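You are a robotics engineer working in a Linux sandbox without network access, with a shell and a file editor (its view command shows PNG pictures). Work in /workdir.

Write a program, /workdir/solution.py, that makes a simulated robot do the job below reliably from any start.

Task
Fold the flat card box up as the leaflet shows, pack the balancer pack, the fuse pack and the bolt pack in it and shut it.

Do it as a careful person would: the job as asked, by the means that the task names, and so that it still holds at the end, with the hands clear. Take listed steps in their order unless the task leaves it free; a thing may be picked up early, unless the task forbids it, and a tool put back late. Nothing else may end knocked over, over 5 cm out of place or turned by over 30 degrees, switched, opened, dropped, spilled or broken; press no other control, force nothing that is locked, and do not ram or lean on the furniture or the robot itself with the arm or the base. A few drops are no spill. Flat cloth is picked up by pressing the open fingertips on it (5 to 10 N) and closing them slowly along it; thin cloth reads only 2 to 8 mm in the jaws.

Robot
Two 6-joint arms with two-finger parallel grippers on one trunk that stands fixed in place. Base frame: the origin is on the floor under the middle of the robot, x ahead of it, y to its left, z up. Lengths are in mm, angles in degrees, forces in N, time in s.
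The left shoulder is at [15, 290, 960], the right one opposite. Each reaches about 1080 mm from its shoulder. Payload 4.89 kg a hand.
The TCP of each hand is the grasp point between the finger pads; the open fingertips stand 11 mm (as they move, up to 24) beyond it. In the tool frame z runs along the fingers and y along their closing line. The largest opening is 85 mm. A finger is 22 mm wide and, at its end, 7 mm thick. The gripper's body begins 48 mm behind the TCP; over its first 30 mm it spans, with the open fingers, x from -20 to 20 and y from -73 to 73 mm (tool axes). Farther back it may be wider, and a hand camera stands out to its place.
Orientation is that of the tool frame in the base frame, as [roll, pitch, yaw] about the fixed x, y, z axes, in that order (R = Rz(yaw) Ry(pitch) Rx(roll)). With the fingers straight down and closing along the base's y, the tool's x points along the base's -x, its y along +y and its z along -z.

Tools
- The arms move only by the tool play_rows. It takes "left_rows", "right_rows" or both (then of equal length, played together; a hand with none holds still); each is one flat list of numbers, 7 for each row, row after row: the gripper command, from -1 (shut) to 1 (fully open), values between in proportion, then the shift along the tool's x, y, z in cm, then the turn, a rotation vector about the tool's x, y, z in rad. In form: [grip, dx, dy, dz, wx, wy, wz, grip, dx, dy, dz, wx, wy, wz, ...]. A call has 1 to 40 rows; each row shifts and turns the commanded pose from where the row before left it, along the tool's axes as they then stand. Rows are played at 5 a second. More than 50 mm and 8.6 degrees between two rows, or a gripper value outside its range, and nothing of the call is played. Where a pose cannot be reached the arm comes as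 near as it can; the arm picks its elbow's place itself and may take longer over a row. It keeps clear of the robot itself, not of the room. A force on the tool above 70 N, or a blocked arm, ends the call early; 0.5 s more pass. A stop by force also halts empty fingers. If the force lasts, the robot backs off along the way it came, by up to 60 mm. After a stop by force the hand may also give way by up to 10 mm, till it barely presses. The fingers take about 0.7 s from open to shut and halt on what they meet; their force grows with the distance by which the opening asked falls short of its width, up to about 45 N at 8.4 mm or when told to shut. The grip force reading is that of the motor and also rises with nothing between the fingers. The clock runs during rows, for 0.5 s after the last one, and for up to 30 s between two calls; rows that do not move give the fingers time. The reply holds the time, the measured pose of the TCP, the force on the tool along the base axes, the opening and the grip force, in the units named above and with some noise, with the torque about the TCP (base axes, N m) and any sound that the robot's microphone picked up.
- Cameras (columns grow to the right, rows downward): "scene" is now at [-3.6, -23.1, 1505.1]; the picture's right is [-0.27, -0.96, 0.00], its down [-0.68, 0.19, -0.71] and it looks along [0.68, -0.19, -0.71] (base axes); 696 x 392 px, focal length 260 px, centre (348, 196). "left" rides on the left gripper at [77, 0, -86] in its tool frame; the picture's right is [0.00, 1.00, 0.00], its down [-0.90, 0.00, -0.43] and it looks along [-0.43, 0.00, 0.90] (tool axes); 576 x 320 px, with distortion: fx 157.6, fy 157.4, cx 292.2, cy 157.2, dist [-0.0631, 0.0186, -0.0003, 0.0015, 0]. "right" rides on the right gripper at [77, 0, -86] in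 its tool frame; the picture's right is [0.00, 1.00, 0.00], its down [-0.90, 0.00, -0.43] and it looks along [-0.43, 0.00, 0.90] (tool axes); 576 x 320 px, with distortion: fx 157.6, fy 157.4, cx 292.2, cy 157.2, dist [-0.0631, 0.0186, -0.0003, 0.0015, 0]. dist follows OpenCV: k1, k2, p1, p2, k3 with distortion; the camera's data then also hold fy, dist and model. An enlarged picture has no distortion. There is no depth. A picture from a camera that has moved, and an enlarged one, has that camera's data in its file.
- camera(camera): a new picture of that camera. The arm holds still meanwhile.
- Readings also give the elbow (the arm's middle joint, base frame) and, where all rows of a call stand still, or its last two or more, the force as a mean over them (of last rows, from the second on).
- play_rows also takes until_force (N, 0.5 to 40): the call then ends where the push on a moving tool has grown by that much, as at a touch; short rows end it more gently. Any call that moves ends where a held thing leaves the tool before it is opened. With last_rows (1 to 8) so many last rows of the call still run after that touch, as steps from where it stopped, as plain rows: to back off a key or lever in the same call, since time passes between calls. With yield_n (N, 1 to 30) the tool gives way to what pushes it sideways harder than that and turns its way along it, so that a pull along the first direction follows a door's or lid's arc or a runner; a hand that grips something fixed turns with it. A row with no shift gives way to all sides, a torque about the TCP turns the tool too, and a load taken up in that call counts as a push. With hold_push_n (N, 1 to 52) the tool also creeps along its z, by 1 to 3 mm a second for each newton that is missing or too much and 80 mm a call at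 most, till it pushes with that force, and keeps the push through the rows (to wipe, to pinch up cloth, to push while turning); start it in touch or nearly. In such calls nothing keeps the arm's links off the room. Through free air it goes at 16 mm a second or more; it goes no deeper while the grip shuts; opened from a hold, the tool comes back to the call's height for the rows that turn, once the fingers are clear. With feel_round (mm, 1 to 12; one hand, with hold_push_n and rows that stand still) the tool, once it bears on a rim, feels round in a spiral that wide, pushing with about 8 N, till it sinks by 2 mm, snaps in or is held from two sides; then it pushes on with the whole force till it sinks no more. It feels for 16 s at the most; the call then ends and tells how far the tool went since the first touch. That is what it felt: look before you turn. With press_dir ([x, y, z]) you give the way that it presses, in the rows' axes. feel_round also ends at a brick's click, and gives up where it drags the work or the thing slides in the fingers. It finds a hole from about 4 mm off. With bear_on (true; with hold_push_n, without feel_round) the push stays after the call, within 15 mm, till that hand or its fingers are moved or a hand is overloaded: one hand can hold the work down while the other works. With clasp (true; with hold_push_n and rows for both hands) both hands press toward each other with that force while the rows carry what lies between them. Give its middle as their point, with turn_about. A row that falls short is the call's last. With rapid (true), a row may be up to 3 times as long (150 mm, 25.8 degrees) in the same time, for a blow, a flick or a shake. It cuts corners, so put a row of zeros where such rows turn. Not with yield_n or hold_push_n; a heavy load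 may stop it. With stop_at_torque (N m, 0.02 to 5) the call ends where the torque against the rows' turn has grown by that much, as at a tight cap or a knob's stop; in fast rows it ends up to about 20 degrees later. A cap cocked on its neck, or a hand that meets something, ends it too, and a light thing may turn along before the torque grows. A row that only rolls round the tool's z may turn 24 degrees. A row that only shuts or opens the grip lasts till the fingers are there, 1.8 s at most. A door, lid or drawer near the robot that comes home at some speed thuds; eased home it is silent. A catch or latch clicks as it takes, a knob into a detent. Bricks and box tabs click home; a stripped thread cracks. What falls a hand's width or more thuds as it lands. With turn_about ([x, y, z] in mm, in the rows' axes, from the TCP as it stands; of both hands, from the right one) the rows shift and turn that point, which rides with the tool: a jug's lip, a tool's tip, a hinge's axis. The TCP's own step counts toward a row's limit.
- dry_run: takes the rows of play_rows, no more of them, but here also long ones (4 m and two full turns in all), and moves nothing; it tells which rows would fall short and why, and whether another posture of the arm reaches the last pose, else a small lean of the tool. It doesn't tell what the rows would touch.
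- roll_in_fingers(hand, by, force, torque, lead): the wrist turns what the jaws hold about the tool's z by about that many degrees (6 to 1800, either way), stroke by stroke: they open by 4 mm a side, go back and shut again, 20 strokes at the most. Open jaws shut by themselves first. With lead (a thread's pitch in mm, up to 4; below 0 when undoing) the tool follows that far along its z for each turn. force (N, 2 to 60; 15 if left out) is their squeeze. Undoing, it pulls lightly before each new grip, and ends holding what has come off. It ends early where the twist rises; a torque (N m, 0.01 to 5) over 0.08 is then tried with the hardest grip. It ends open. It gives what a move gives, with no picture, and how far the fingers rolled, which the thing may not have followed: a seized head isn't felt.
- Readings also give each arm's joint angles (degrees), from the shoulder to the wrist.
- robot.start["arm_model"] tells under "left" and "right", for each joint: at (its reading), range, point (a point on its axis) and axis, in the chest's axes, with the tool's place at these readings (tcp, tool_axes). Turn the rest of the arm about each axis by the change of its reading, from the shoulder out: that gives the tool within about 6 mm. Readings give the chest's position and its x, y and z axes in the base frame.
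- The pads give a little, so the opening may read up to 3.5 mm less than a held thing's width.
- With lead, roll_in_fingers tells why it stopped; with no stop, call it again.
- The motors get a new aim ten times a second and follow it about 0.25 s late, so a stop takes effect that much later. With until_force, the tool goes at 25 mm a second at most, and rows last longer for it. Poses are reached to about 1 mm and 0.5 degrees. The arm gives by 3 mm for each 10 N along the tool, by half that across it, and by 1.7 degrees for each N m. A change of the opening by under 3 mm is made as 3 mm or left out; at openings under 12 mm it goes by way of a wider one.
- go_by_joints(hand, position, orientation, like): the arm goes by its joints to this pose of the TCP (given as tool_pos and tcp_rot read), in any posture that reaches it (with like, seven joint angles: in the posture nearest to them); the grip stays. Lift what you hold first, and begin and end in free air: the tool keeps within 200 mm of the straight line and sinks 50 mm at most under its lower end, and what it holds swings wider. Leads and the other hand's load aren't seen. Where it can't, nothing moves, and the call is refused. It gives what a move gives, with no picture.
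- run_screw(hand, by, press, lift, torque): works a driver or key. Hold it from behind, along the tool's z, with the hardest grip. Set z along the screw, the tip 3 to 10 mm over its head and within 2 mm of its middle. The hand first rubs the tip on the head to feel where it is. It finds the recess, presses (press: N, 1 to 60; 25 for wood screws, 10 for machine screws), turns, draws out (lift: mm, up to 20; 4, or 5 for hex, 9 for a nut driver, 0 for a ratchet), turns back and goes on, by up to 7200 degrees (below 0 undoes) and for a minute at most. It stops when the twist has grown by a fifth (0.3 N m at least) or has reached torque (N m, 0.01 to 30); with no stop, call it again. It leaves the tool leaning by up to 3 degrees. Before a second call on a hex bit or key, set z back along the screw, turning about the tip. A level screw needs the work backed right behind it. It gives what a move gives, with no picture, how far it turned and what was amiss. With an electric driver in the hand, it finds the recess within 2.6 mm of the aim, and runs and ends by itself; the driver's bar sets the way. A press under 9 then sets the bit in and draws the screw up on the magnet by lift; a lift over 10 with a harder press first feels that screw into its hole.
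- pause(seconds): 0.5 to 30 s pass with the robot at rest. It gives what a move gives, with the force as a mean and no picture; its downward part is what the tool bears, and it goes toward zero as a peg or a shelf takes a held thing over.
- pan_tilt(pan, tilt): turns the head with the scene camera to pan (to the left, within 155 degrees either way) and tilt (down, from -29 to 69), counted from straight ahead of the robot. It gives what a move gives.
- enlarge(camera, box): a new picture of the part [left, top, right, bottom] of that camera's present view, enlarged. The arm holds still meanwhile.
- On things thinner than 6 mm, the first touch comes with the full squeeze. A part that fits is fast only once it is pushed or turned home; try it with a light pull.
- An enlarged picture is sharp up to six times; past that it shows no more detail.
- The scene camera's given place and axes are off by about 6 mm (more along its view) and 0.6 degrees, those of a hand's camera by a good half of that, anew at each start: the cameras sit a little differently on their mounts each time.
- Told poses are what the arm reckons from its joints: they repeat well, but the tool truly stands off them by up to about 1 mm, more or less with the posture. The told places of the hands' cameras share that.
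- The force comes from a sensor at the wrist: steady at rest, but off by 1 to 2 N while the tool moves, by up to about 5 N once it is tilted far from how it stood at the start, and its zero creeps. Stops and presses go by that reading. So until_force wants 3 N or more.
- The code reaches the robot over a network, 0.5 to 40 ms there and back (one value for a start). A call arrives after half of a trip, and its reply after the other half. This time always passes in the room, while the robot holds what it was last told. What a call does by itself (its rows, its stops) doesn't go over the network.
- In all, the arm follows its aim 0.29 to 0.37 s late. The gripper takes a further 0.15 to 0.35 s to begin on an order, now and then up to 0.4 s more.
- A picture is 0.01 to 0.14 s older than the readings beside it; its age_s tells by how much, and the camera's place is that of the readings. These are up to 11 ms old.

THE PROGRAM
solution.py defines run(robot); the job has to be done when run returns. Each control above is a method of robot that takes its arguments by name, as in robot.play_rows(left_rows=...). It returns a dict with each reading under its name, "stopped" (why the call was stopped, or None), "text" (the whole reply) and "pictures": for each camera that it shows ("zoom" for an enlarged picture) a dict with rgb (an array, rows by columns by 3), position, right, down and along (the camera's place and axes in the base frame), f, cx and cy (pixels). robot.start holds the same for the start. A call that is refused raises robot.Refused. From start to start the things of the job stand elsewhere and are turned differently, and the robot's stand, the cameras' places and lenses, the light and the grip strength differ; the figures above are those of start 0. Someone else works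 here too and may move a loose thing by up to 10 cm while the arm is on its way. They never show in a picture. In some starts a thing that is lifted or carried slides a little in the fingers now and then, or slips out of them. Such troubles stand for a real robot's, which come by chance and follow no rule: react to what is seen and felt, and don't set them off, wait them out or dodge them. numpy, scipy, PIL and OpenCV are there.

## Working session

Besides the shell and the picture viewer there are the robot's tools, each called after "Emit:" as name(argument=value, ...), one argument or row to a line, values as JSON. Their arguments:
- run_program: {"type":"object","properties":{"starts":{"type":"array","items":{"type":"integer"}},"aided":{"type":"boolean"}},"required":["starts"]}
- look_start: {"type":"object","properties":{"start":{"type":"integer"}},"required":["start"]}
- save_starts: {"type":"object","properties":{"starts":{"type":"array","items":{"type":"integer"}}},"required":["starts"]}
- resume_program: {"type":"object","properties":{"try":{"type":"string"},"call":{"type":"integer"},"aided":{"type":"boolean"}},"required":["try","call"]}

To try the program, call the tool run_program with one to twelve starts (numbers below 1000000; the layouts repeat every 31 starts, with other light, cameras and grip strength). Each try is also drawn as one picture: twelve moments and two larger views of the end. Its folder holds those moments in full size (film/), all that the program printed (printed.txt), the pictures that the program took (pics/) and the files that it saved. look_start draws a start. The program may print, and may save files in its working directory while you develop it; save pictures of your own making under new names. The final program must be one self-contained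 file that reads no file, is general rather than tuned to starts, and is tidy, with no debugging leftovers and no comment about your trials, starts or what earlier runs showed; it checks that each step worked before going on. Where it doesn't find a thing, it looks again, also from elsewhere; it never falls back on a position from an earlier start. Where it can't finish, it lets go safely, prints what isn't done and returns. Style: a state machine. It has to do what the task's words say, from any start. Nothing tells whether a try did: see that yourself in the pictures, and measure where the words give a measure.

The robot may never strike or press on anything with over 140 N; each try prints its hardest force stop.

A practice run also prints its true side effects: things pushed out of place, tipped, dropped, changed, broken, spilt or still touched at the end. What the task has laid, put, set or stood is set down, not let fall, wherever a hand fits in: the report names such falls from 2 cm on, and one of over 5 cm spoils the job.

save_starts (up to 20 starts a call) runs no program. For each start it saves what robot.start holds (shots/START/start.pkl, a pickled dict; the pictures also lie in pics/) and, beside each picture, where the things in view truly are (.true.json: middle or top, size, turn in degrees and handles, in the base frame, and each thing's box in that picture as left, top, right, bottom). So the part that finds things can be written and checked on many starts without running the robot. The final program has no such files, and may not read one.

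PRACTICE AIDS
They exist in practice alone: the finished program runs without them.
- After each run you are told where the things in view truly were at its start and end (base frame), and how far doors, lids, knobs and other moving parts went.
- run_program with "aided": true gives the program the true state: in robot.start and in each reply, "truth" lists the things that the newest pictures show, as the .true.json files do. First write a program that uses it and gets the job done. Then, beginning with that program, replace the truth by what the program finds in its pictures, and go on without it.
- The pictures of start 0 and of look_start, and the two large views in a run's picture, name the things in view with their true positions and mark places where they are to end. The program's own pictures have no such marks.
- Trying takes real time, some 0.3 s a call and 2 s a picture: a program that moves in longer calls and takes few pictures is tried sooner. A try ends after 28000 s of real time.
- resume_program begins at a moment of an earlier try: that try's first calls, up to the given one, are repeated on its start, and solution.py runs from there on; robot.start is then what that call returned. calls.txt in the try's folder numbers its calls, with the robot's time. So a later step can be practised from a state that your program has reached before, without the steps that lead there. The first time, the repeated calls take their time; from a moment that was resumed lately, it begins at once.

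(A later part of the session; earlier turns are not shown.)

```bash
cd /workdir && sed -n 1,420p src/5_job.py
```

```text
# ---------------------------------------------------------------- the job

TABLE_HEIGHT = 740           # a first guess; the hand feels for the real one
SET_ROWS = 24                # rows for which a crease is held bent so that it takes a set
FLOOR_HOLD = vec(0, -35, 3), leaning(-35)
BACK_HOLD = vec(0, 50, 3), leaning(38)
WALL_PRESS = vec(-40, -68, RIM + 2), turn(Z, 35) @ leaning(45)
TRAY_HOLD = vec(0, 10, 3), leaning(-30, 0, 90)


class Lever:
    """A closed fingertip that works a panel round its crease from outside."""

    def __init__(self, box, name, along, R):
        panel = PANELS[name]
        self.box, self.R, self.out, self.length = box, R, panel.out, panel.length
        self.hinge = panel.hinge + panel.along * along
        self.point = lowest_tip(R) - (panel.out @ R) * (PAD_HALF_WIDTH, PAD_THICKNESS, 0)
        self.flare = FINGER_FLARE * abs(panel.out @ R[:, 1])

    def at(self, out, up, lean=0):
        return self.box.pose(self.hinge + self.out * out + Z * up, turn(np.cross(Z, self.out), lean) @ self.R, self.point)

    def arc(self, angle, radius, lean=0):
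        s, c = sin_cos(angle)
        return self.at(radius * c + HALF_CARD * s, radius * s - HALF_CARD * c, lean)

    def under(self, angle, lean, lap=13):
        """The panel's edge rides on the leaning finger until the fingertip meets its face."""
        if angle >= 90 - lean + self.flare:
            return self.arc(angle, self.length - lap, lean)
        (s, c), (lean_s, lean_c) = sin_cos(angle), sin_cos(lean - self.flare)
        return self.at(self.length * c + HALF_CARD * s - lap * lean_s, self.length * s - HALF_CARD * c - lap * lean_c, lean)


class Job:
    """The state machine. Each state looks, does what is still to do, and checks the outcome."""

    def __init__(self, robot):
        self.robot = robot
        self.arms = Arms(robot)
        self.left, self.right = self.arms.hands
        self.scene = Camera(robot, "scene")
        self.eyes = {hand: Camera(robot, hand.name, hand) for hand in self.arms.hands}
        self.box = Box(vec(850, -200, TABLE_HEIGHT), 180)
        self.table = None
        self.packs, self.stowed = {}, set()
        self.states = {
            "find the box and the packs": self.survey,
            "check the head's camera against the flat box": lambda: self.calibrate(self.right),
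            "lay the flat box along the table's edge": self.lay_out,
            "check all cameras against the flat box": lambda: self.calibrate(self.right, self.left),
            "check that the box lies free and in its place": self.lay_out,
            "fold the sides up": self.fold_sides,
            "fold the back ears in": self.fold_back_ears,
            "fold the far front ear in": self.fold_far_front_ear,
            "fold the near front ear in": self.fold_near_front_ear,
            "crease the top of the front wall": self.crease_inner_wall,
            "raise the front wall": self.raise_front_wall,
            "roll the front wall over and lock it": self.close_front,
            "slide the tray along the edge": self.slide_tray,
            "fold the lid's wings and flap": self.fold_lid_edges,
            "raise the back wall": self.raise_back_wall,
            "pack the three packs": self.pack,
            "shut the lid": self.shut,
        }

    def run(self):
        to_do, failures = list(self.states), Counter()
        while to_do:
            state = to_do[0]
            try:
                self.states[state]()
                to_do.pop(0)
            except (Trouble, self.robot.Refused) as trouble:
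                print(f"Could not {state}: {trouble}")
                self.let_go()
                failures[state] += 1
                if failures[state] > 3:
                    print("Not done:", "; ".join(to_do))
                    return
        print("The box is folded, packed and shut.")

    # ------------------------------------------------------------ getting about

    def above(self, height):
        return self.box.origin[2] + height

    def other(self, hand):
        return self.right if hand is self.left else self.left

    def upright(self, hand, point, roll=0):
        """The hand's orientation, in the box's axes, as upright as its reach allows at a point of the box."""
        tip = self.box.to_base(point)
        return self.box.axes.T @ hand.lean_to_reach(tip, self.box.axes @ leaning(0, 0, roll), np.cross(tip - hand.shoulder, Z))

    def hovering(self, hand, point, roll=0):
        return self.box.pose(point, self.upright(hand, point, roll), Z * tip_reach(0), FULL_GRIP)

    def resting(self, hand):
        place = (480, 300) if hand is self.left else (400, -540)
        return Pose(vec(*place, self.above(260)), leaning(0, 0, 180), hand.aim.grip)

    def stand_clear(self, *hands):
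        for hand in hands or self.arms.hands:
            self.release(hand)
            if np.linalg.norm(hand.aim.p - self.resting(hand).p) > 20:
                self.go(hand, self.resting(hand))

    def go(self, hand, goal):
        """Takes an empty hand to a pose, round whatever is known to stand in the way."""
        way = self.table and self.planner().way(hand, hand.aim, goal)
        if way:
            self.arms.move({hand: way[::2] + way[-1:]})
        else: print('NOWAY', hand.name, hand.aim.p.round(), goal.p.round())
        self.arms.travel({hand: goal}, self.above(0 if way else 260))

    def release(self, hand):
        if hand.bearing is not None:
            self.arms.lift(hand, 100)

    def fingertip(self, hand, point, R, height):
        """The closed hand at some height over a point of the box, leaning no more than it must."""
        R = self.box.axes.T @ hand.lean_to_reach(self.box.to_base(point + Z * 50), self.box.axes @ R, self.box.axes @ Y)
        return self.box.pose(vec(*point[:2], height), R, lowest_tip(R))

    def press_on(self, hand, point, R, force):
        self.arms.move({hand: [self.fingertip(hand, point, R, z) for z in (90, *(point[2] + vec(9, 2, -1)))]})
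        self.arms.bear(hand, force, point)

    def hold(self, hand, point, R, force):
        """Holds the box down with a closed fingertip, after a last look at where it lies."""
        if hand.bearing is not None and np.allclose(hand.bearing, point):
            return
        self.release(hand)
        for _ in range(3):
            aimed = self.box.origin
            self.arms.travel({hand: self.fingertip(hand, point, R, 90)}, self.above(115))
            self.look()
            if np.linalg.norm(self.box.origin - aimed) < 8:
                return self.press_on(hand, point, R, force)
        raise Trouble("the box does not stay where it was seen")

    def let_go(self):
        """Sets down what is held, and takes the hands off the work, the one that holds the box last."""
        for hand in sorted(self.arms.hands, key=lambda hand: hand.bearing is not None):
            try:
                hand.sync()
                if hand.loaded:
                    self.arms.feel(hand, hand.shifted(Z * (self.above(15) - hand.p[2])), 4, step=4)
                    hand.loaded = False
                if 3 < hand.width < 75:
                    self.arms.move({hand: [hand.gripping(hand.width + 10)]}, still=3)
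                if hand.p[2] < self.above(200):
                    self.arms.lift(hand, 90)
            except (Trouble, self.robot.Refused) as trouble:
                print(f"The {hand.name} hand could not let go: {trouble}")
        try:
            self.stand_clear()
        except (Trouble, self.robot.Refused) as trouble:
            print(f"The hands could not stand clear: {trouble}")

    # ------------------------------------------------------------ looking

    def look(self, expected=None, check=()):
        """Measures the box anew: creases near their expected angles, those to check at any angle."""
        expected = expected or {}
        box = self.box.bent(expected)
        loose = [*expected, *check]
        for reach in (0, 130):
            view = self.scene.look_at(box.corners(), 20 + reach)
            if reach:
                _, box = match(view, box, "card", reach, box.yaw + np.arange(-40, 41, 2), 4)
                view = self.scene.look_at(box.corners(), 20)
            fitted = box.bent({})
            fit_box([view], fitted, loose)
            for name in check:
                scan_angle([view], fitted, name, 0, 115)
            if fit_box([view], fitted, loose, (3, 2, 1.5)) > 0.75:
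                self.box = fitted
                return
        raise Trouble("the box is not to be seen in the shape that it should have")

    def look_over_table(self):
        """With the hands aside, finds the packs wherever they are."""
        self.stand_clear()
        for pan in (None, 10, -35):
            if pan is not None:
                self.turn_head(pan)
            view = self.table_view()
            packs = {name: self.find_on_table(view, name) or self.packs.get(name) for name in PACK_SIZES}
            if all(packs.values()):
                self.packs = packs
                return view
        raise Trouble("not all three packs are to be seen")

    def table_view(self):
        return self.scene.look_at(np.array([*self.table_corners, self.table_corners[1] + Y * 220]), 30)

    def find_on_table(self, view, name):
        """Looks for a pack's colour where it was, then all over, and takes a closer look at whatever has it."""
        view, best = View(self.scene, view.picture), Match(1.12, None)
        searches = [(self.packs[name], 120)] if name in self.packs else []
        searches += [(Pack(name, self.table_corners.mean(0), 0), np.ptp(self.table_corners, axis=0)[:2] / 2 + 20)] * 5
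        for guess, reach in searches:
            colour, pack = match_colour(view, guess, reach)
            if colour > 0.4:
                close = self.scene.look_at(pack.corners(), 40)
                for size in {pack.size, PACK_SIZES[name]}:
                    rim, found = match_rim(close, Pack(name, pack.origin, 0, size), 25)
                    best = best.or_better(rim + colour / 2 - 0.08 * (size != PACK_SIZES[name]), found)
                if best.score > 1.24:
                    break
                view.black_out(pack.corners())
        return best.thing

    def turn_head(self, pan):
        self.robot.pan_tilt(pan=pan, tilt=43)
        return self.scene.overview()

    def spot(self, hand, pack, reach):
        """Looks for a pack with a hand's camera."""
        return find_pack(self.eyes[hand].look_at(pack.corners(), reach), pack, reach)

    def planner(self, pack=None, spare=0):
        return Planner(self.table, self.box, [other for other in self.packs.values() if other is not pack], spare)

    # ------------------------------------------------------------ states: making ready

    def survey(self):
        self.arms.travel({hand: self.resting(hand) for hand in self.arms.hands}, self.above(260))
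        for pan in (-15, 25, -55):
            view = self.turn_head(pan)
            score, box = match(view, self.box, "card", vec(400, 700), range(0, 360, 6), 8)
            if score > 0.6:
                break
        else:
            raise Trouble("the flat box is not to be seen")
        view.learn_table_colour(self.round_about(box))
        grid = Grid(box.origin - 700, box.origin + 700, box.origin[2], 8)
        top = grid.points[table_top(view, grid, box)]
        low, high = np.percentile(top, (0.3, 99.7), axis=0)
        self.table_corners = np.array([(x, y, low[2]) for x in (low[0], high[0]) for y in (low[1], high[1])])
        view = self.look_over_table()
        _, self.box = match(view, box, "card", 24, box.yaw + np.arange(-5, 6), 3)
        fit_box([view], self.box)
        self.table = Table(view, self.box, self.packs.values())
        self.feel_height()

    @staticmethod
    def round_about(box):
        return box.to_base([(175 * c, 60 + 290 * s, 0) for s, c in map(sin_cos, range(360))])

    def feel_height(self):
        hand, point = self.right, self.box.to_base((-20, 150, 3))
        R = hand.lean_to_reach(point + Z * 80, leaning(0, 0, 180), -Y)
        tip = R @ lowest_tip(R)
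        self.arms.travel({hand: Pose(point + Z * 30 - tip, R, 0)}, self.above(100))
        if not self.arms.feel(hand, hand.shifted(-Z * 70), 4, step=3):
            raise Trouble("the flat box is not to be felt")
        self.table.z = self.box.origin[2] = self.table_corners[:, 2] = hand.p[2] + tip[2] - 2.5

    def lay_out(self):
        """Moves the packs out of the way and slides the flat box to where it will be folded."""
        self.look()
        for _ in range(6):
            goal = self.table.folding_place(self.box)
            self.clear_way(goal, [[(0, -193, 0), (0, -200, 0)], [(-146, -115, 0), (-146, 115, 0)]])
            if self.is_at(goal):
                return
            spots = {self.left: (vec(40, -110, 3), leaning(-20)), self.right: (vec(20, 170, 3), leaning(0))}
            if np.linalg.norm((self.box.to_base(spots[self.left][0]) - self.left.shoulder)[:2]) > 1010:
                spots = {self.right: (vec(20, 30, 3), leaning(0))}
            self.slide(goal, spots)
        raise Trouble("the flat box does not come to its place")

    def clear_way(self, goal, edges=()):
        """Parks the packs that lie where the box will pass, or by edges where fingers will come down."""
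        grid = self.table.grid
        tray = np.concatenate([goal.shapes()[0], self.table.packing_place(self.box).shapes()[0]])
        edges = [*map(goal.to_base, edges), self.table.lid_place(self.box).to_base([(-134, 186, 0), (-134, 243, 0)])]
        gap = np.minimum(grid.distance(self.swept(goal) | grid.cover([tray])) - 16, grid.distance(grid.cover(edges)) - 40)
        for _ in range(9):
            in_the_way = [pack for pack in self.packs.values() if gap[grid.cells(pack.corners())].min() < 0]
            if not in_the_way:
                return
            if not any(self.park(pack, gap < 10) for pack in in_the_way):
                break
            self.stand_clear()
            self.look()
        raise Trouble("a pack lies in the way")

    def swept(self, goal):
        shift, swing = goal.origin - self.box.origin, wrap(goal.yaw - self.box.yaw)
        return self.table.grid.cover([shape for t in np.linspace(0, 1.1, 9) for shape in
                                      self.box.placed(self.box.origin + shift * t, self.box.yaw + swing * t).shapes()])

    def is_at(self, goal):
        off = goal.to_own(self.box.origin)
        return abs(off[0]) < 6 and abs(off[1]) < 12 and abs(wrap(goal.yaw - self.box.yaw)) < 2

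    def slide(self, goal, spots):
        """Presses fingertips on the box and draws it along.

        They slip a little, so they go farther. One that the box only turns about presses lightly, or it would brake it.
        """
        shifts = {hand: goal.to_base(point) - self.box.to_base(point) for hand, (point, _) in spots.items()}
        longest = max(np.linalg.norm(shift) for shift in shifts.values())
        downs, ends = {}, {}
        for hand, (point, R) in spots.items():
            self.release(hand)
            start, R = self.box.to_base(point), goal.axes @ R
            end, press = start + 1.1 * shifts[hand], 2.5 + 6.5 * np.linalg.norm(shifts[hand]) / longest
            for place in (start, end):
                R = hand.lean_to_reach(place + Z * 60, R, np.cross(place - hand.shoulder, Z))
            downs[hand], ends[hand] = (Pose(place - Z * press - R @ lowest_tip(R), R, 0) for place in (start, end))
        self.arms.travel({hand: pose._replace(p=pose.p + Z * 18) for hand, pose in downs.items()}, self.above(105))
        self.arms.move({hand: [pose] for hand, pose in downs.items()}, step=5, still=1)
        self.arms.move({hand: [Pose(p, pose.R, 0) for p in np.linspace(hand.aim.p, pose.p, 14)] for hand, pose in ends.items()}, still=1)
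        self.arms.move({hand: [hand.shifted(Z * 15), hand.shifted(Z * 85)] for hand in spots})
        self.box = self.box.placed(goal.origin, goal.yaw)
        self.look()

    def bring_to(self, goal, spots):
        for _ in range(4):
            if self.is_at(goal):
                return
            self.slide(goal, spots)
        raise Trouble("the box does not slide to its place")

    def calibrate(self, *hands):
        """Each hand looks at the flat box from opposite sides, which shows how every camera sits."""
        stands = {self.left: ((40, -120, -80), (20, -20, 80)), self.right: ((30, 0, 80), (30, 150, -80))}
        views = []
        for hand in hands:
            self.stand_clear(self.other(hand))
            for x, y, roll in stands[hand]:
                self.go(hand, self.hovering(hand, (x, y, 120), roll))
                views.append(self.eyes[hand].look_at(self.box.corners(), 25))
                views[-1].learn_table_colour(self.round_about(self.box))
        self.stand_clear()
        seen = self.scene.look_at(self.box.corners(), 20)
        fit_box([seen], self.box)
        _, box = match(views[0], self.box, "card", 40, self.box.yaw + np.arange(-2, 3), 2)
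        if fit_box(views, box, windows=(10, 7, 4, 2.5, 1.5, 1.5), calibrate=True) < 0.7:
            raise Trouble("the hands' pictures do not agree")
        self.scene.error[:3] += (box.origin - self.box.origin) @ seen.axes
        seen.correct()
        if fit_box([*views, seen], box, windows=(6, 4, 2.5, 1.5, 1.5, 1.5), calibrate=True) < 0.7:
            raise Trouble("the cameras' pictures do not agree")
        self.box = box
        self.table = Table(self.look_over_table(), self.box, self.packs.values())

    # ------------------------------------------------------------ states: folding

    def pry(self, hand, lever, angle, preload=6):
        """Sets a fingertip on the table, wedges it against a flat panel's edge and lifts that."""
        length = lever.length
        self.arms.travel({hand: lever.at(length + 10, 7)}, self.above(115))
        if not self.arms.feel(hand, lever.at(length + 10, -10), 3.5):
            raise Trouble("the table is not to be felt")
        table_felt = Z * (hand.aim.p[2] - lever.at(length, -1).p[2])
        lever.hinge = lever.hinge + table_felt
        self.arms.move({hand: [lever.arc(0, length - preload)]}, step=4, still=2)
        way = [lever.arc(a, length - preload) for a in np.linspace(0, angle, int(angle / 5) + 1)]
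        way += way[-1:] * 4 + [lever.arc(a, length - 3) for a in np.linspace(angle, 0.55 * angle, 5)]
        self.arms.move({hand: way + [lever.arc(angle / 2, length + 14)]})
        lever.hinge = lever.hinge - table_felt

    def crease(self, hand, pose_at, start, end, back_to):
        """Bends a crease well past its angle, holds it there and lets it spring back gently."""
        self.arms.move({hand: [pose_at(a) for a in np.linspace(start, end, int((end - start) / 8) + 2)]},
                       step=12, still=SET_ROWS)
        self.arms.move({hand: [pose_at(a) for a in np.linspace(end, back_to, int((end - back_to) / 8) + 2)]})

    def lean_at_edge(self, x):
        """How far the right hand may lean toward the robot there before its arm folds up on itself."""
        return np.clip((self.box.to_base(X * x)[0] - 370) / 4, 18, 35)

    def lift_edge(self, hand, R, name, out, angles_at, end):
        """Bends a crease by a finger under the edge of a panel that stands out over the table."""
        def pose_at(angle, gap=0):
            return self.box.bent(angles_at(angle)).touching(name, out, 82, R, gap)

        first, outside = pose_at(0, 3), self.box.axes @ X * 28
        self.arms.travel({hand: first._replace(p=first.p + outside)}, self.above(115))
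        self.arms.move({hand: [first]}, step=12)
        self.crease(hand, pose_at, 0, end, 0.4 * end)
        self.arms.move({hand: [hand.shifted(outside * 1.5), hand.shifted(outside * 1.5 + Z * 70)]})

    def fold_up(self, name, along, overbend):
        """Folds a side or a wing with the right hand. The near ones stand out over the table's edge."""
        hand, angle, near = self.right, self.box.angles[name], name.startswith("near")
        lever, lean = Lever(self.box, name, along, leaning(30)), self.lean_at_edge(150) * near
        if not near and angle < 18:
            self.pry(hand, Lever(self.box, name, along - 20, leaning(30)), 58)
            angle, height = 24, 0
        else:
            height = 115
        first = lever.under(angle - 6, lean)
        self.arms.travel({hand: first._replace(p=first.p + self.box.axes @ lever.out * 16)}, self.above(height))
        self.crease(hand, lambda a: lever.under(a, lean), angle - 6, overbend, 65)
        away = self.box.axes @ lever.out * 20
        self.arms.move({hand: [hand.shifted(away), hand.shifted(away + Z * 65)]})

    def fold_ear(self, hand, name, overbend):
        """Sweeps an upright fingertip round the end of a side, taking the ear with it."""
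        outward, onward = PANELS[PANELS[name].parent].out, PANELS[name].out
        hinge = outward * (SIDE_X + 15 * sin_cos(self.box.angles[PANELS[name].parent])[1]) + onward * EAR_Y + Z * 16
        R = self.upright(hand, hinge + outward * 62 + onward * 42 + Z * 70)
        tip = finger_points(0) - Z * tip_reach(0)
        tip = tip[tip[:, 2] > -7.5] @ R.T

        def pose_at(angle, gap=0):
            s, c = sin_cos(angle)
            normal = outward * c + onward * s
            point = hinge + (onward * c - outward * s) * 42 + normal * (HALF_CARD + gap - (tip @ normal).min())
            return self.box.pose(point, R, Z * tip_reach(0))
```

```bash
cd /workdir && sed -n 421,1000p src/5_job.py
```

```text
        angle = self.box.angles[name] - 5 if self.box.angles[name] > 20 else -25
        self.arms.travel({hand: pose_at(angle, 22 + 40 * abs(R[0, 2]))}, self.above(110))
        self.crease(hand, pose_at, angle, overbend, overbend - 25)
        last = pose_at(overbend - 60)
        self.arms.move({hand: [last._replace(p=last.p + Z * 65)]}, step=10)

    def fold_until(self, names, least, hand, aside, fold):
        """Folds each panel, and again with more overbend while it springs back too far."""
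        for extra in (0, 6, 12):
            short = [name for name in names if self.box.angles[name] < least]
            for name in short:
                fold(name, extra)
            self.step_aside(hand, aside)
            ears = [name for name in NAMES if PANELS[name].parent in short]
            self.look({**dict.fromkeys(short, least + 5), **dict.fromkeys(ears, -20)}, names)
            if all(self.box.angles[name] >= least - extra / 3 for name in names):
                return
        raise Trouble(f"the {' and the '.join(names)} did not stay folded")

    def step_aside(self, hand, y):
        self.arms.travel({hand: Pose(self.box.to_base((40, y, 140)), self.box.axes @ leaning(-15 * hand.side), 0)},
                         self.above(115))

    def fold_sides(self):
        names = ["near side", "far side"]
        self.look(check=names)
        self.hold(self.left, *FLOOR_HOLD, 40)
        self.fold_until(names, 84, self.right, 190, lambda name, extra: self.fold_up(name, 35, 167 + extra / 2))

    def fold_back_ears(self):
        self.hold(self.left, *FLOOR_HOLD, 40)
        self.fold_until(["far back ear", "near back ear"], 90, self.right, 240,
                        lambda name, extra: self.fold_ear(self.right, name, 166 + extra))

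    def fold_far_front_ear(self):
        self.hold(self.left, vec(45, -160, 3), leaning(-30, 10), 40)
        self.fold_front_ear(self.right, "far")

    def fold_near_front_ear(self):
        self.hand_over()
        self.fold_front_ear(self.left, "near")

    def fold_front_ear(self, hand, where):
        """Folding the ear tips its side out, so the side is stood up again."""
        side = f"{where} side"

        def fold(name, extra):
            self.fold_ear(hand, name, 143 + extra)
            R = self.upright(hand, PANELS[side].out * 125 + vec(0, -45, 90))
            start, end, off = (self.box.bent({side: angle}).touching(side, 46, -45, R) for angle in (66, 96, 76))
            self.arms.travel({hand: start}, self.above(110))
            self.arms.move({hand: [end, end, end, off, off._replace(p=off.p + Z * 24)]}, step=6)

        self.fold_until([f"{where} front ear"], 77, hand, -240 * hand.side, fold)

    def hand_over(self, spot=BACK_HOLD, force=35):
        """The right hand takes over holding the box."""
        if self.right.bearing is None:
            self.release(self.left)
            self.step_aside(self.left, -240)
        self.hold(self.right, *spot, force)

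    def crease_inner_wall(self):
        """Bends the outer of the wall's two top creases alone; the other gives when the wall is rolled."""
        for y, bend, least in ((-134, 60, 15), (-86, 146, 65)):
            if self.box.angles["inner wall"] < least:
                self.hand_over((vec(0, y, 3), leaning(44)), 45)
                self.lift_edge(self.left, leaning(-20, 48), "inner wall", 38, lambda a: {"inner wall": a}, bend)
                self.step_aside(self.left, -240)
                self.look({"inner wall": least + 15, "front wall": 1}, ["inner wall"])
            if self.box.angles["inner wall"] < least:
                raise Trouble("the inner wall did not stay bent")

    def raise_front_wall(self):
        self.hand_over()
        self.lift_edge(self.left, leaning(-20, 48), "front wall", 40, lambda a: {"front wall": a}, 84)
        self.step_aside(self.left, -240)
        self.look({"front wall": 48}, ["front wall"])
        if self.box.angles["front wall"] < 30:
            raise Trouble("the front wall did not stay up")

    def close_front(self):
        if not self.front_is_locked():
            self.hand_over()
            try:
                self.roll_front()
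                self.lock_front()
            finally:
                self.leave_front()
            if not self.front_is_locked():
                raise Trouble("the front wall sprang open again")

    def front_is_locked(self):
        """Tries the locked and the sprung shape on the picture; only a locked wall stays upright."""
        locked, sprung = ({"front wall": wall, "wall top": top, "inner wall": inner} for wall, top, inner in ((90, 83, 96), (48, 20, 74)))
        view = self.scene.look_at(self.box.corners(), 20)
        self.look(max(locked, sprung, key=lambda shape: fit_box([view], self.box.bent(shape), list(shape))))
        return self.box.angles["front wall"] >= 80

    def roll_front(self):
        """Raises the front wall, straddles it and closes the jaws, which rolls it over the ears."""
        hand, box = self.left, self.box
        tilt = box.axes.T @ hand.lean_to_reach(box.to_base((0, -50, 40)), box.axes @ leaning(0, 8), box.axes @ Y) @ leaning(0).T

        def outer_tip(y, z, grip, lean):
            return box.pose(vec(50, y, z), tilt @ leaning(-lean), vec(0, grip / 2, tip_reach(grip)), grip)

        def raising(angle):
            s, c = sin_cos(angle)
            return outer_tip(FRONT_Y - 48 * c, HALF_CARD + 48 * s, 46, np.clip(105 - angle, 20, 55))

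        way = [raising(angle) for angle in np.linspace(box.angles["front wall"] - 10, 93, 10)]
        self.arms.travel({hand: way[0]._replace(p=way[0].p - box.axes @ Y * 32)}, self.above(115))
        self.arms.move({hand: way}, step=10, still=2)
        self.arms.move({hand: [outer_tip(-72, 40, 46, 20), outer_tip(-72.5, 35, 46, 10)]}, step=4, twist=3)
        for y, z, grip, lean in ((-73, 35, 40, 8), (-73.5, 27, 31, 8), (-74, 20, 22, 7), (-75, 16, 16, 5), (-75.5, 16, 9, 0)):
            squeeze = grip if lean else 0
            way = [hand.gripping(squeeze)] * 2 + [outer_tip(y, z, grip, lean)._replace(grip=squeeze)]
            self.arms.move({hand: way}, step=3, twist=3, still=2 if lean else 6)
            if hand.width > grip + 11:
                raise Trouble("the front wall does not roll over")

    def lock_front(self):
        """Presses on the rolled wall while the left jaws work its tabs to their slots."""
        left, right, clicks = self.left, self.right, self.arms.clicks
        self.arms.lift(right, 95)
        self.press_on(right, *WALL_PRESS, 30)
        for force in (42, 52, 52):
            for grip in (9, 3, 10, 7, 13, 3, 10):
                self.arms.move({left: [left.gripping(grip)]}, still=5)
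                if self.arms.clicks >= clicks + 2:
                    self.box.angles.update(dict.fromkeys(("near side", "far side", "near front ear", "far front ear"), 89.5))
                    return
            self.arms.bear(right, force, right.bearing)
        self.arms.lift(right, 45)
        self.press_on(right, *BACK_HOLD, 30)
        raise Trouble("the tabs did not click home")

    def leave_front(self):
        """The jaws open wide, so that they come free even of a wall that springs open."""
        hand = self.left
        self.arms.move({hand: [hand.gripping(FULL_GRIP)]}, still=5)
        self.arms.move({hand: [hand.shifted(Z * 70), hand.shifted(self.box.axes @ vec(0, -170, 100))]}, step=25)
        self.release(self.right)
        self.step_aside(self.right, 170)

    def slide_tray(self):
        goal = self.table.lid_place(self.box)
        self.look_over_table()
        self.clear_way(goal)
        self.bring_to(goal, {self.left: TRAY_HOLD, self.right: (vec(0, 210, 3), leaning(10))})

    def fold_lid_edges(self):
        self.step_aside(self.right, 330)
        self.hold(self.left, vec(0, 170, 3), leaning(-35), 40)
        self.fold_until(["near wing", "far wing"], 88, self.right, 360, lambda name, extra: self.fold_up(name, 31, 162 + extra))
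        hand = self.right
        for bend in (100, 108, 116):
            if self.box.angles["flap"] > 43:
                return
            lever = Lever(self.box, "flap", 0, leaning(0))
            if self.box.angles["flap"] < 25:
                self.pry(hand, lever, 75, 7)
            else:
                self.arms.travel({hand: lever.arc(35, lever.length + 14)}, self.above(115))
            self.arms.move({hand: [lever.at(lever.length + 10, 11, FINGER_FLARE)]})
            self.crease(hand, lambda a: lever.under(a, FINGER_FLARE), 30, bend, 35)
            self.arms.move({hand: [lever.at(60, 30, 20), lever.at(70, 90, 10)]})
            self.look({"flap": 50}, ["flap"])
        raise Trouble("the flap does not stay bent")

    def raise_back_wall(self):
        """Lifts the lid by its overhanging edge, close to the back wall, so that only that crease bends."""
        if self.box.angles["back wall"] < 30:
            self.hold(self.left, *TRAY_HOLD, 40)
            self.lift_edge(self.right, leaning(20, self.lean_at_edge(100)), "lid", 70,
                           lambda a: {"back wall": a, "lid": min(a / 3, 8)}, 91)
            self.arms.move({self.right: [self.right.shifted(self.box.axes @ vec(0, 140, 60))]})
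            self.look({"back wall": 45, "lid": 3}, ["back wall"])
        if self.box.angles["back wall"] < 30:
            raise Trouble("the back wall does not stay up")
        self.bring_to(self.table.packing_place(self.box), {self.left: TRAY_HOLD})

    # ------------------------------------------------------------ states: packing

    def carry(self, pack, grasp, place):
        """Takes a pack to a place and tells whether it was set down there. In any case it looks where it is now."""
        hand, name, arrived = grasp.hand, pack.name, False
        self.stand_clear(self.other(hand))
        self.go(hand, grasp_pose(pack, grasp, grasp.opening, HOVER))
        seen = self.spot(hand, pack, 25)
        if seen and seen.size == pack.size and np.linalg.norm(seen.origin - pack.origin) < 28:
            self.packs[name] = pack = seen.placed(seen.origin, pack.yaw + wrap(seen.yaw - pack.yaw, 180))
            planner = self.planner(pack)
            way = planner.way(hand, *(grasp_pose(where, grasp, -SQUEEZE) for where in (pack, place)), pack)
            try:
                if way and planner.fits(pack, grasp, grasp.opening) and self.pick_up(pack, grasp):
                    arrived = self.set_down(pack, grasp, way, place)
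            except Slipped:
                hand.loaded = False
                pack = pack.placed(vec(*hand.p[:2], self.above(0)), pack.yaw)
        rises = [hand.shifted(Z * rise) for rise in np.arange(0, self.above(105) - hand.aim.p[2], 5)]
        self.arms.move({hand: [hand.aim, *filter(hand.reaches, rises)][-1:]}, still=1)
        self.find_again(hand, place if arrived else pack)
        return arrived

    def pick_up(self, pack, grasp):
        hand, pose = grasp.hand, grasp_pose(pack, grasp)
        self.arms.move({hand: [grasp_pose(pack, grasp, grasp.opening, 20)]}, step=15, still=1)
        if self.arms.feel(hand, grasp_pose(pack, grasp, grasp.opening), 6, step=5):
            return False
        self.arms.move({hand: [pose._replace(grip=pose.grip - SQUEEZE)]}, still=4)
        hand.loaded = abs(hand.width - pose.grip) < SQUEEZE - 1.2
        if not hand.loaded:
            self.arms.move({hand: [grasp_pose(pack, grasp, grasp.opening)]}, still=3)
        return hand.loaded

    def set_down(self, pack, grasp, way, place):
        """Lowers the pack till it touches. If that is too soon, something lies there, and it goes back."""
        hand, goal = grasp.hand, grasp_pose(place, grasp, -SQUEEZE)
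        start = hand.aim
        self.arms.move({hand: way}, step=25, still=2)
        if hand.width < goal.grip + 1:
            raise Slipped
        held = place.placed(place.origin + hand.p - goal.p, place.yaw)
        score, seen = match_rim(self.eyes[hand].look_at(held.corners(), 25), held, 18, [held.yaw])
        along_pads = np.cross(goal.R[:, 1], Z)
        goal = goal._replace(p=goal.p - along_pads * (along_pads @ (seen.origin - held.origin)) * (score > 0.85))
        self.arms.move({hand: [goal._replace(p=vec(*goal.p[:2], hand.p[2])), goal._replace(p=goal.p + Z * 26)]}, step=20)
        self.arms.feel(hand, goal._replace(p=goal.p - Z * 4), 4, step=3)
        arrived = hand.p[2] < goal.p[2] + 11
        if not arrived:
            self.arms.move({hand: way[::-1] + [start._replace(p=start.p + Z * 15)]}, step=25)
            self.arms.feel(hand, start._replace(p=start.p - Z * 4), 4, step=3)
        hand.loaded = False
        self.arms.move({hand: [hand.gripping(goal.grip + SQUEEZE + 6)]}, still=3)
        return arrived

    def find_again(self, hand, pack):
        """Finds a pack: where it should be, else anywhere on the table, in the box or close behind it."""
        name = pack.name
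        self.packs[name] = pack
        found = self.spot(hand, pack, 40)
        if not found:
            self.stand_clear()
            found = self.find_on_table(self.table_view(), name)
        for point in ((0, 0, 3), (-150, -40, 0), (-150, 180, 0)):
            if not found:
                self.go(self.right, self.hovering(self.right, point + vec(-20, -20, 190)))
                found = self.spot(self.right, Pack(name, self.box.to_base(point), 0), 110)
        if not found:
            raise Trouble(f"the {name} pack is not to be seen")
        self.packs[name] = found

    def look_into_box(self):
        self.stand_clear(self.right)
        self.go(self.left, self.hovering(self.left, (-20, -10, 110)))
        view = self.eyes[self.left].look_at(self.box.shapes()[0], 15)
        return {name: find_pack(view, Pack(name, self.box.to_base(Z * 3), 0), 70) for name in PACK_SIZES}

    def park(self, pack, keep_off=np.False_):
        """Moves a pack to a free place, if there is one."""
        planner, hands = self.planner(pack, 3), self.arms.hands
        plan = planner.transfer(planner.grasps(hands, pack), pack, planner.free_places(hands, pack, keep_off))
        if plan:
            self.carry(pack, *plan)
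        return bool(plan)

    def is_packed(self, pack):
        """Whether it lies flat on the box's floor, clear of where the wings and the flap come in."""
        corners = self.box.to_own(pack.corners())
        return pack.size == PACK_SIZES[pack.name] and (np.abs(corners[:, :2] - (0, 4)) < (80, 58)).all()

    def pack(self):
        for _ in range(14):
            self.stand_clear()
            self.look()
            waiting = [pack for name, pack in self.packs.items() if not (name in self.stowed and self.is_packed(pack))]
            waiting.sort(key=lambda pack: np.linalg.norm(pack.origin - self.box.origin) > 90)
            if not waiting:
                inside = self.look_into_box()
                for name, pack in inside.items():
                    if pack:
                        self.packs[name] = pack
                    else:
                        self.find_again(self.left, self.packs[name])
                if all(map(self.is_packed, self.packs.values())):
                    return
            elif not any(self.stow(pack) or self.park(pack) for pack in waiting):
                raise Trouble(f"no hand gets at the {waiting[0].name} pack")
        raise Trouble("the packs do not come to lie in the box")

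    def stow(self, pack):
        """Moves a pack to its slot, if a hand can. One that lies well in the box may stay if none can."""
        planner = self.planner(pack, 3)
        plan = planner.transfer(planner.grasps(self.arms.hands, pack), pack, planner.slots(pack))
        self.stowed.discard(pack.name)
        if self.carry(pack, *plan) if plan else self.is_packed(pack):
            self.stowed.add(pack.name)
        return bool(plan) or pack.name in self.stowed

    # ------------------------------------------------------------ states: shutting

    def shut(self):
        self.stand_clear()
        self.look(check=["back wall", "lid", "flap"])
        self.tip_lid_over()
        self.tuck_flap()
        self.arms.move({self.right: [self.on_lid(a) for a in np.linspace(77, 92, 8)]}, still=SET_ROWS)
        self.arms.move({self.right: [self.right.shifted(self.box.axes @ shift) for shift in (vec(0, 6, 10), vec(0, 60, 150))]}, step=25)
        self.stand_clear()
        self.look({"back wall": 88, "lid": 92, "flap": 88})
        if abs(self.box.angles["back wall"] + self.box.angles["lid"] - 180) > 5:
            raise Trouble("the lid does not stay down")

    def tip_lid_over(self):
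        """Pushes the back wall upright and the lid over the box, while the left hand holds the front."""
        left, right = self.left, self.right
        self.hold(left, vec(0, -71, RIM), leaning(-55), 35)

        def pose_at(wall, lid, lean, grip=0, gap=0):
            return self.box.bent({"back wall": wall, "lid": lid}).touching("lid", 82, 0, leaning(lean), gap, grip, 1)

        wall, lid = self.box.angles["back wall"], self.box.angles["lid"]
        first = pose_at(wall, lid, 72, gap=22)
        self.arms.travel({right: first._replace(p=first.p + self.box.axes @ X * 170)}, 0)
        way = [first] + [pose_at(*state) for state in np.linspace((wall, lid, 72), (89, max(lid, 9), 61), 12)]
        way += [pose_at(89, a, np.interp(a, (9, 60), (61, 30)), np.interp(a, (9, 35), (0, FULL_GRIP)))
                for a in np.linspace(max(lid, 9), 55, 13)]
        self.arms.move({right: way}, step=25, still=2)
        self.arms.lift(left, 24)
        self.arms.move({left: [left.shifted(self.box.axes @ vec(0, -85, 10))], right: [way[-1]]}, step=20)
        self.arms.move({right: [self.on_lid(a) for a in (58, 61, 64)]}, still=2)
        self.look({"back wall": 89, "lid": 64, "flap": self.box.angles["flap"]})

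    def on_lid(self, angle):
        """The right hand wide open, one fingertip behind the back wall and the other on the lid."""
        s, c = sin_cos(90 - angle)
        lean = 90 - angle + math.degrees(math.asin((HALF_CARD + 14.5 * c - s) / FULL_GRIP))
        return self.box.pose(vec(0, BACK_Y + 1, 42), leaning(lean), vec(0, -FULL_GRIP / 2, tip_reach(FULL_GRIP)), FULL_GRIP)

    def tuck_flap(self):
        """The left fingertip bends the flap's edge in past the front wall and guides it down like a shoehorn."""
        left, right, R = self.left, self.right, leaning(-5, 0, -90)
        R = self.box.axes.T @ left.lean_to_reach(self.box.to_base((0, -70, 70)), self.box.axes @ R, self.box.axes @ Y)

        def horn(y, z):
            return self.box.pose(vec(0, y, z), R, vec(-PAD_HALF_WIDTH, 0, tip_reach(0)))

        def flap_edge(angle):
            return self.box.to_own(self.box.bent({"flap": angle}).shapes()[NAMES.index("flap")][1])[1:]

        edges = [flap_edge(a) for a in np.arange(self.box.angles["flap"], 125, 5)]
        way = [horn(y - 2, max(z - 15, RIM + 3)) for y, z in edges if y < -60]
        way.append(horn(-60, RIM + 3))
        self.arms.travel({left: horn(edges[0][0] - 35, edges[0][1] - 15)}, 0)
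        self.arms.move({left: way, right: [self.on_lid(65)]}, step=4, still=2)
        self.arms.move({left: way[-1:], right: [self.on_lid(a) for a in (69, 73, 75, 77)]}, step=3, still=2)
        jammed = right.force[2] > 12
        self.arms.move({left: [horn(-90, RIM + 6), horn(-140, 110)], right: [right.aim]}, step=12)
        if jammed:
            raise Trouble("the flap caught on the front wall")


def run(robot):
    Job(robot).run()
```

View /workdir/v/m.png

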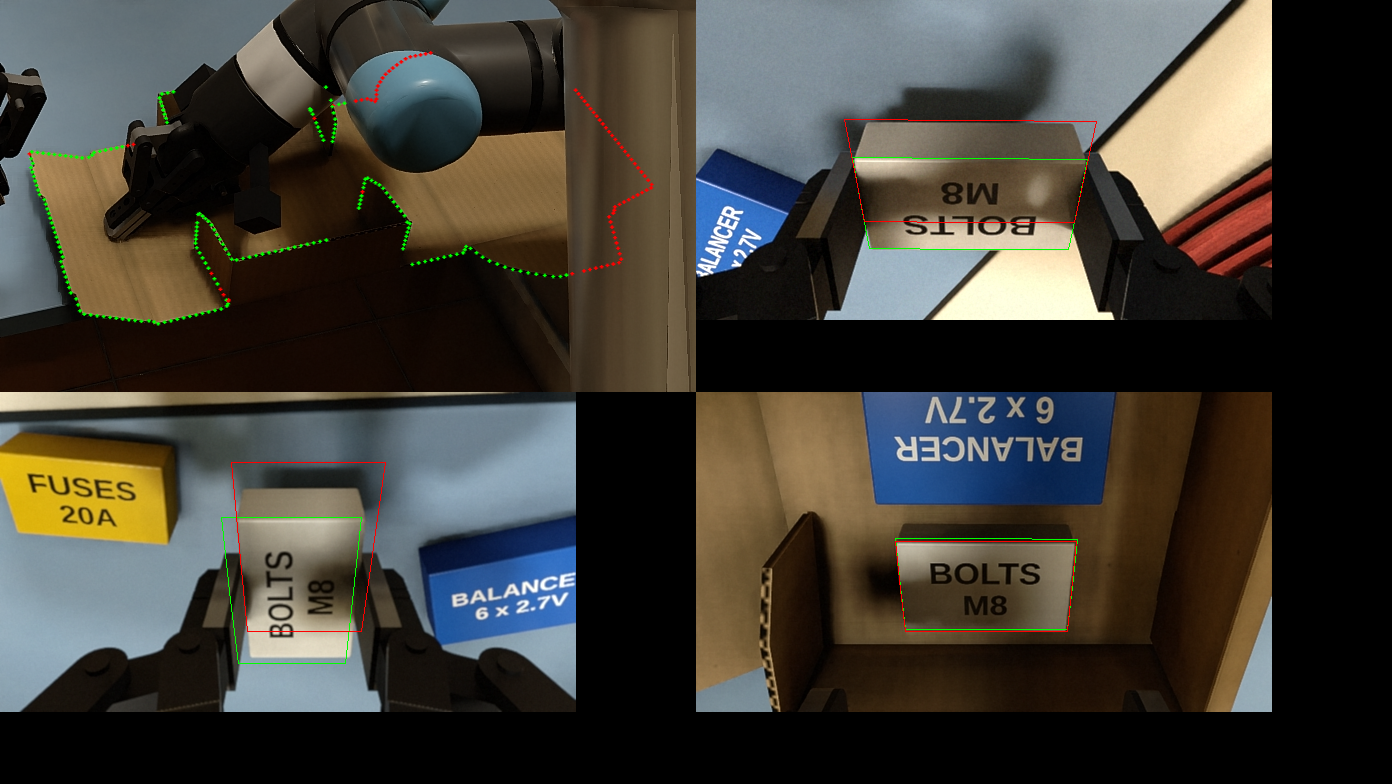

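```bash
cd /workdir && cat dev/spy.py && cat dev/t8.py && cat dev/ed.py && cat build.sh sm.sh res.py && ls runs | tail -30
```

```text
# ======== development wrapper (not part of the final program)
import pickle, inspect, traceback, time as _time
np.set_printoptions(precision=1, suppress=True, linewidth=200)
RESUME = None
TRUE_NAME = {n: 'flat card box ' + n.replace('near', 'right').replace('far', 'left').replace('wing', 'lid wing').replace('flap', 'lid flap') for n in NAMES}
SHORT = {n: ''.join(w[0] for w in n.split()) if ' ' in n else n for n in NAMES}
SHORT['far wing'] = 'fW'; SHORT['near wing'] = 'nW'
class Spy:
    def __init__(s, robot):
        s.r = robot; s.start = robot.start; s.Refused = robot.Refused; s.n = 0; s.t = 0; s.T = {}; s.f = open('log.txt', 'w'); s.g = open('moves.txt', 'w'); s.data = []
        if RESUME:
            s.start = dict(robot.start); s.start['pictures'] = {c: robot.camera(camera=c)['pictures'][c] for c in ('scene', 'left', 'right')}; s.n = RESUME['call'] + 3
    def say(s, *a): print(f'{s.n}', *a, file=s.f, flush=True)
    def where(s):
        f = inspect.currentframe(); out = []
        while f:
            if (f.f_code.co_name in vars(Job) or f.f_code.co_name in ('feel', 'travel', 'bear', 'lift')) and f.f_code.co_name != 'run': out.append(f.f_code.co_name)
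            f = f.f_back
        return '/'.join(out[2::-1])
    def __getattr__(s, name):
        def call(**k):
            r = getattr(s.r, name)(**k); s.n += 1; s.t = r.get('time_s') or s.t
            if r.get('pictures'): s.T = {t['name']: t for t in r.get('truth') or []}; s.pic = list(r['pictures'].values())[0]
            if name == 'play_rows':
                print(s.n, s.where(), *[f"{h[0].upper()}{'*' if k.get(h + '_rows') else ''} {np.round(r[h + '_tool_pos']).astype(int)} w{r[h + '_gripper_width']:.1f} F{np.round(r[h + '_ft_force']).astype(int)}" for h in ('left', 'right')],
                      r.get('heard') or '', (r['stopped'] or '')[:110], file=s.g, flush=True)
                if r.get('heard'): s.say('   heard', r['heard'], s.where())
                if r['stopped'] and 'until_force' not in k: s.say('   STOP', r['stopped'][:150], s.where())
            return r
        return call
def spy_on(job, S):
    def wrap_method(name, report, before=None):
        f = getattr(job, name)
        def g(*a, **k):
            if before: before(*a, **k)
            try: r = f(*a, **k)
            except Trouble as e:
                S.say('  ', name, 'FAILED', e); report(None, *a, **k); raise
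            report(r, *a, **k); return r
        setattr(job, name, g)
    def pose_error():
        b = job.box; t = S.T.get('flat card box')
        return f'{b.origin[:2]} {b.yaw:.1f}' + (f" err {b.origin[:2] - t['centre'][:2]} {wrap(b.yaw - t['yaw']):.1f}" + (f" TILT {t['tilt']}" if t['tilt'] else '') if t else '')
    before = {}
    def looked(r, expected=None, check=(), **k):
        names = list(dict.fromkeys([*(expected or {}), *check])); b = job.box
        true = {n: S.T[TRUE_NAME[n]]['now'] for n in NAMES if TRUE_NAME[n] in S.T}
        names += [n for n in true if n not in names and abs(true[n] - b.angles[n]) > 6]
        S.say('  look', pose_error(), f's{Edges(View(job.scene, S.pic), b, 5).support():.2f}', *[f"{SHORT[n]} {b.angles[n]:.0f}" + (f"({true[n]:.0f})" if n in true else '') for n in names])
        S.data.append(dict(kind='look', call=S.n, pic=S.pic, error=job.scene.error.copy(), warmth=job.scene.table_warmth, before=before['box'], after=dump(b), expected=expected, check=check, true=true, T=S.T))
    dump = lambda b: (b.origin.copy(), b.yaw, dict(b.angles))
    wrap_method('look', looked, lambda *a, **k: before.update(box=dump(job.box)))
    def show(p):
        t = p and S.T.get(p.name + ' pack')
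        return p and f'{p.name} {p.origin} {p.yaw:.0f} {p.size if p.size != PACK_SIZES[p.name] else ""}' + (f" err {p.origin + Z * p.size[2] / 2 - t['centre']} {wrap(p.yaw - t['yaw'], 180):.0f}" if t else '')
    def spotted(r, hand, pack, reach):
        S.say('  spot', hand.name, show(r) or ('NONE, guess ' + show(pack)), *scores); scores.clear()
        S.data.append(dict(kind='spot', call=S.n, pic=S.pic, error=job.eyes[hand].error.copy(), warmth=job.eyes[hand].table_warmth, guess=(pack.name, pack.origin, pack.yaw, pack.size), reach=reach, T=S.T, hand=(hand.p, hand.R, hand.width)))
    wrap_method('spot', spotted)
    scores = []
    for fn in ('match_colour', 'match_rim'):
        def g(*a, f=globals().setdefault('_' + fn, globals()[fn]), fn=fn, **k):
            r = f(*a, **k); scores.append(f'{fn[6]}{r.score:.2f}' + (f'HELD{(r.thing.origin - a[1].origin)[:2]}' if len(a) > 3 else ''))
            if fn == 'match_rim' and (a[0].camera is job.scene or len(a) > 3): S.data.append(dict(kind='held' if len(a) > 3 else 'zoom', call=S.n, pic=S.pic, error=a[0].camera.error.copy(), warmth=a[0].camera.table_warmth, guess=(a[1].name, a[1].origin, a[1].yaw, a[1].size), T=S.T))
            return r
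        globals()[fn] = g
    def on_table(r, view, name):
        S.say('  table', show(r) or name + ' NONE', *scores)
        if name == 'bolt': S.data.append(dict(kind='table', call=S.n, pic=view.picture, error=job.scene.error.copy(), warmth=job.scene.table_warmth, box=dump(job.box), corners=job.table_corners))
    wrap_method('find_on_table', on_table, lambda *a: scores.clear())
    wrap_method('look_into_box', lambda r: S.say('  inside', r and [show(p) for p in r.values()]))
    wrap_method('carry', lambda *a: 0, lambda p, g, q: S.say('  carry', show(p), g.hand.name, g[1:], '->', q.origin, round(q.yaw)))
    wrap_method('slide', lambda *a, **k: 0, lambda g, *a, **k: S.say('  slide ->', g.origin[:2], round(g.yaw, 1)))
    def snapshot(state):
        return dict(kind='state', state=state, call=S.n, box=dump(job.box), packs={k: (p.origin, p.yaw, p.size) for k, p in job.packs.items()},
                    cams={c.name: (c.error.copy(), c.table_warmth) for c in (job.scene, *job.eyes.values())},
                    table=job.table and {**vars(job.table), 'grid': vars(job.table.grid)}, corners=getattr(job, 'table_corners', None),
                    hands={h.name: (h.bearing, h.aim.grip) for h in job.arms.hands})
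    for state, f in list(job.states.items()):
        def g(state=state, f=f):
            S.say(f'== {state}  t={S.t:.0f}'); S.data.append(snapshot(state))
            try: f()
            except Exception as e:
                S.say('  TROUBLE', e, '@', S.where()); raise
            if 'camera' in state or 'find' in state:
                S.say('  box', pose_error(), f'z {job.box.origin[2]:.1f} E {job.table.front - 200 * job.table.slope:.1f} slope {np.degrees(job.table.slope):.1f} L {job.table.left_end:.0f}')
        job.states[state] = g
def restore(job, d):
    job.box = Box(*d['box']); job.packs = {k: Pack(k, *v) for k, v in d['packs'].items()}; job.table_corners = d['corners']
    for c in (job.scene, *job.eyes.values()): c.error, c.table_warmth = d['cams'][c.name]
    job.table = Table.__new__(Table); vars(job.table).update(d['table']); job.table.grid = Grid.__new__(Grid); vars(job.table.grid).update(d['table']['grid'])
    for h in job.arms.hands: h.bearing = d['hands'][h.name][0]; h.aim = h.gripping(d['hands'][h.name][1])
    names = list(job.states); job.states = {k: job.states[k] for k in names[names.index(d['state']):][:d.get('count', 99)]}
def run(robot):
    S = Spy(robot); job = Job(S); spy_on(job, S); t0 = _time.process_time()
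    if RESUME: restore(job, RESUME)
    try: job.run()
    except Exception: S.say(traceback.format_exc(-3)); print('CRASH')
    S.say(f'== end t={S.t:.0f} cpu={_time.process_time() - t0:.0f}')
    pickle.dump(S.data, open('data.pkl', 'wb'))
# t8.py RUN:CALL ...: draws looks (true shape for failed ones) and held/spot pictures
exec(open('/workdir/dev/vt.py').read())
ims=[]
for a in sys.argv[1:]:
    run,call=a.split(':'); D=pickle.load(open(f'/workdir/runs/{run}/data.pkl','rb'))
    x=[x for x in D if x['kind']=='held'][int(call[1:])] if call[0]=='h' else [x for x in D if x['call']==int(call) and x['kind']!='state'][0]
    c=Cam('scene'); c.error=x['error']; c.table_warmth=x['warmth']; v=View(c,x['pic'])
    if x['kind']=='look':
        b=Box(*x['after']).bent({**(x['expected'] or {}),**x['true']}); print(fit_box([v],b,list(x['expected'] or ())),{k:round(v) for k,v in b.angles.items() if v}); ims.append(draw(v,b,1))
    else:
        p=Pack(*x['guess']); s,q=match_rim(v,p,18,[p.yaw]); im=x['pic']['rgb'].copy(); print(s)
        for t,col in ((p,(0,255,0)),(q,(255,0,0))): cv2.polylines(im,[cv2.convexHull(v.project(t.corners()[1::2]).astype(np.int32))],True,col,1)
        ims.append(im)
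tile(ims,2)
class F:
    def __init__(s,p): s.p='/workdir/'+p; s.s=open(s.p).read()
    def sub(s,a,b):
        assert s.s.count(a)==1,(s.s.count(a),a); s.s=s.s.replace(a,b); open(s.p,'w').write(s.s)
    def between(s,a,b,new):
        i=s.s.index(a); j=s.s.index(b,i) if b else len(s.s); s.s=s.s[:i]+new+s.s[j:]; open(s.p,'w').write(s.s)
base,model,vision,table,job=(F(f'src/{n}.py') for n in ('1_base','2_model','3_vision','4_table','5_job')); fake=F('dev/fake.py'); spy=F('dev/spy.py')
#!/bin/bash
# build.sh [extra dev files...]
cd /workdir; cat src/1_base.py src/2_model.py src/3_vision.py src/4_table.py src/5_job.py "$@" > solution.py; python3 -m py_compile solution.py && wc -l solution.py
#!/bin/bash
# sm.sh RUN: short summary of each start's log
cd /workdir/runs; for d in $1_*; do echo "-- $d $(grep -c 'lock_front L' $d/moves.txt)lock $(grep -c 'slide ->' $d/log.txt)slides $(grep '  carry' $d/log.txt | grep -v FAILED | sed 's/^[0-9]* *carry \(..\).* \(l\|r\)[a-z]* (\(.*\)) .*/\1:\2\3/;s/, /,/g' | paste -sd' ') $(grep -o 'r[0-9.]*HELD\[[^]]*\]' $d/log.txt | sed 's/HELD//;s/\. */,/2g;s/ //g' | paste -sd' ')"
grep "STOP\|NONE\|FAIL\|TROUBLE\|thud\|Error" $d/log.txt | grep -v "left the tool.*close_fr" | sed 's/  */ /g;s/stopped in row//;s/; the commanded pose is now the measured one//' | cut -c1-130 | head -${2:-6}; done
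# res.py RUN CALL [count] [extra.py]: builds solution.py that resumes RUN's job at the state that began at CALL (or the last one before it)
import sys,glob,pickle,base64,zlib,subprocess
d=sorted(glob.glob(f'/workdir/runs/{sys.argv[1]}*'))[-1]; call=int(sys.argv[2])
D=pickle.load(open(d+'/data.pkl','rb')); st=dict([x for x in D if x['kind']=='state' and x['call']<=call][-1])
if st['call']!=call:
    st['box']=([st['box']]+[x['after'] for x in D if x['kind']=='look' and st['call']<x['call']<=call])[-1]; st['call']=call
if len(sys.argv)>3: st['count']=int(sys.argv[3])
open('/tmp/resume.py','w').write('import zlib,base64\nRESUME=pickle.loads(zlib.decompress(base64.b64decode(%r)))\n'%base64.b64encode(zlib.compress(pickle.dumps(st))).decode())
subprocess.run(['/workdir/build.sh','dev/spy.py','/tmp/resume.py',*sys.argv[4:]]); print(d,st['state'],call)
041_start9
042_start9
043_start9
044_start9
045_start9
046_start9
047_start9
048_start9
049_start9
050_start9
051_start9
052_start9
053_start9
054_start9
055_start9
056_start0
056_start12
056_start13
056_start19
056_start8
057_start0
058_start0
059_start34
059_start37
059_start42
059_start45
059_start46
059_start47
059_start48
059_start49
```

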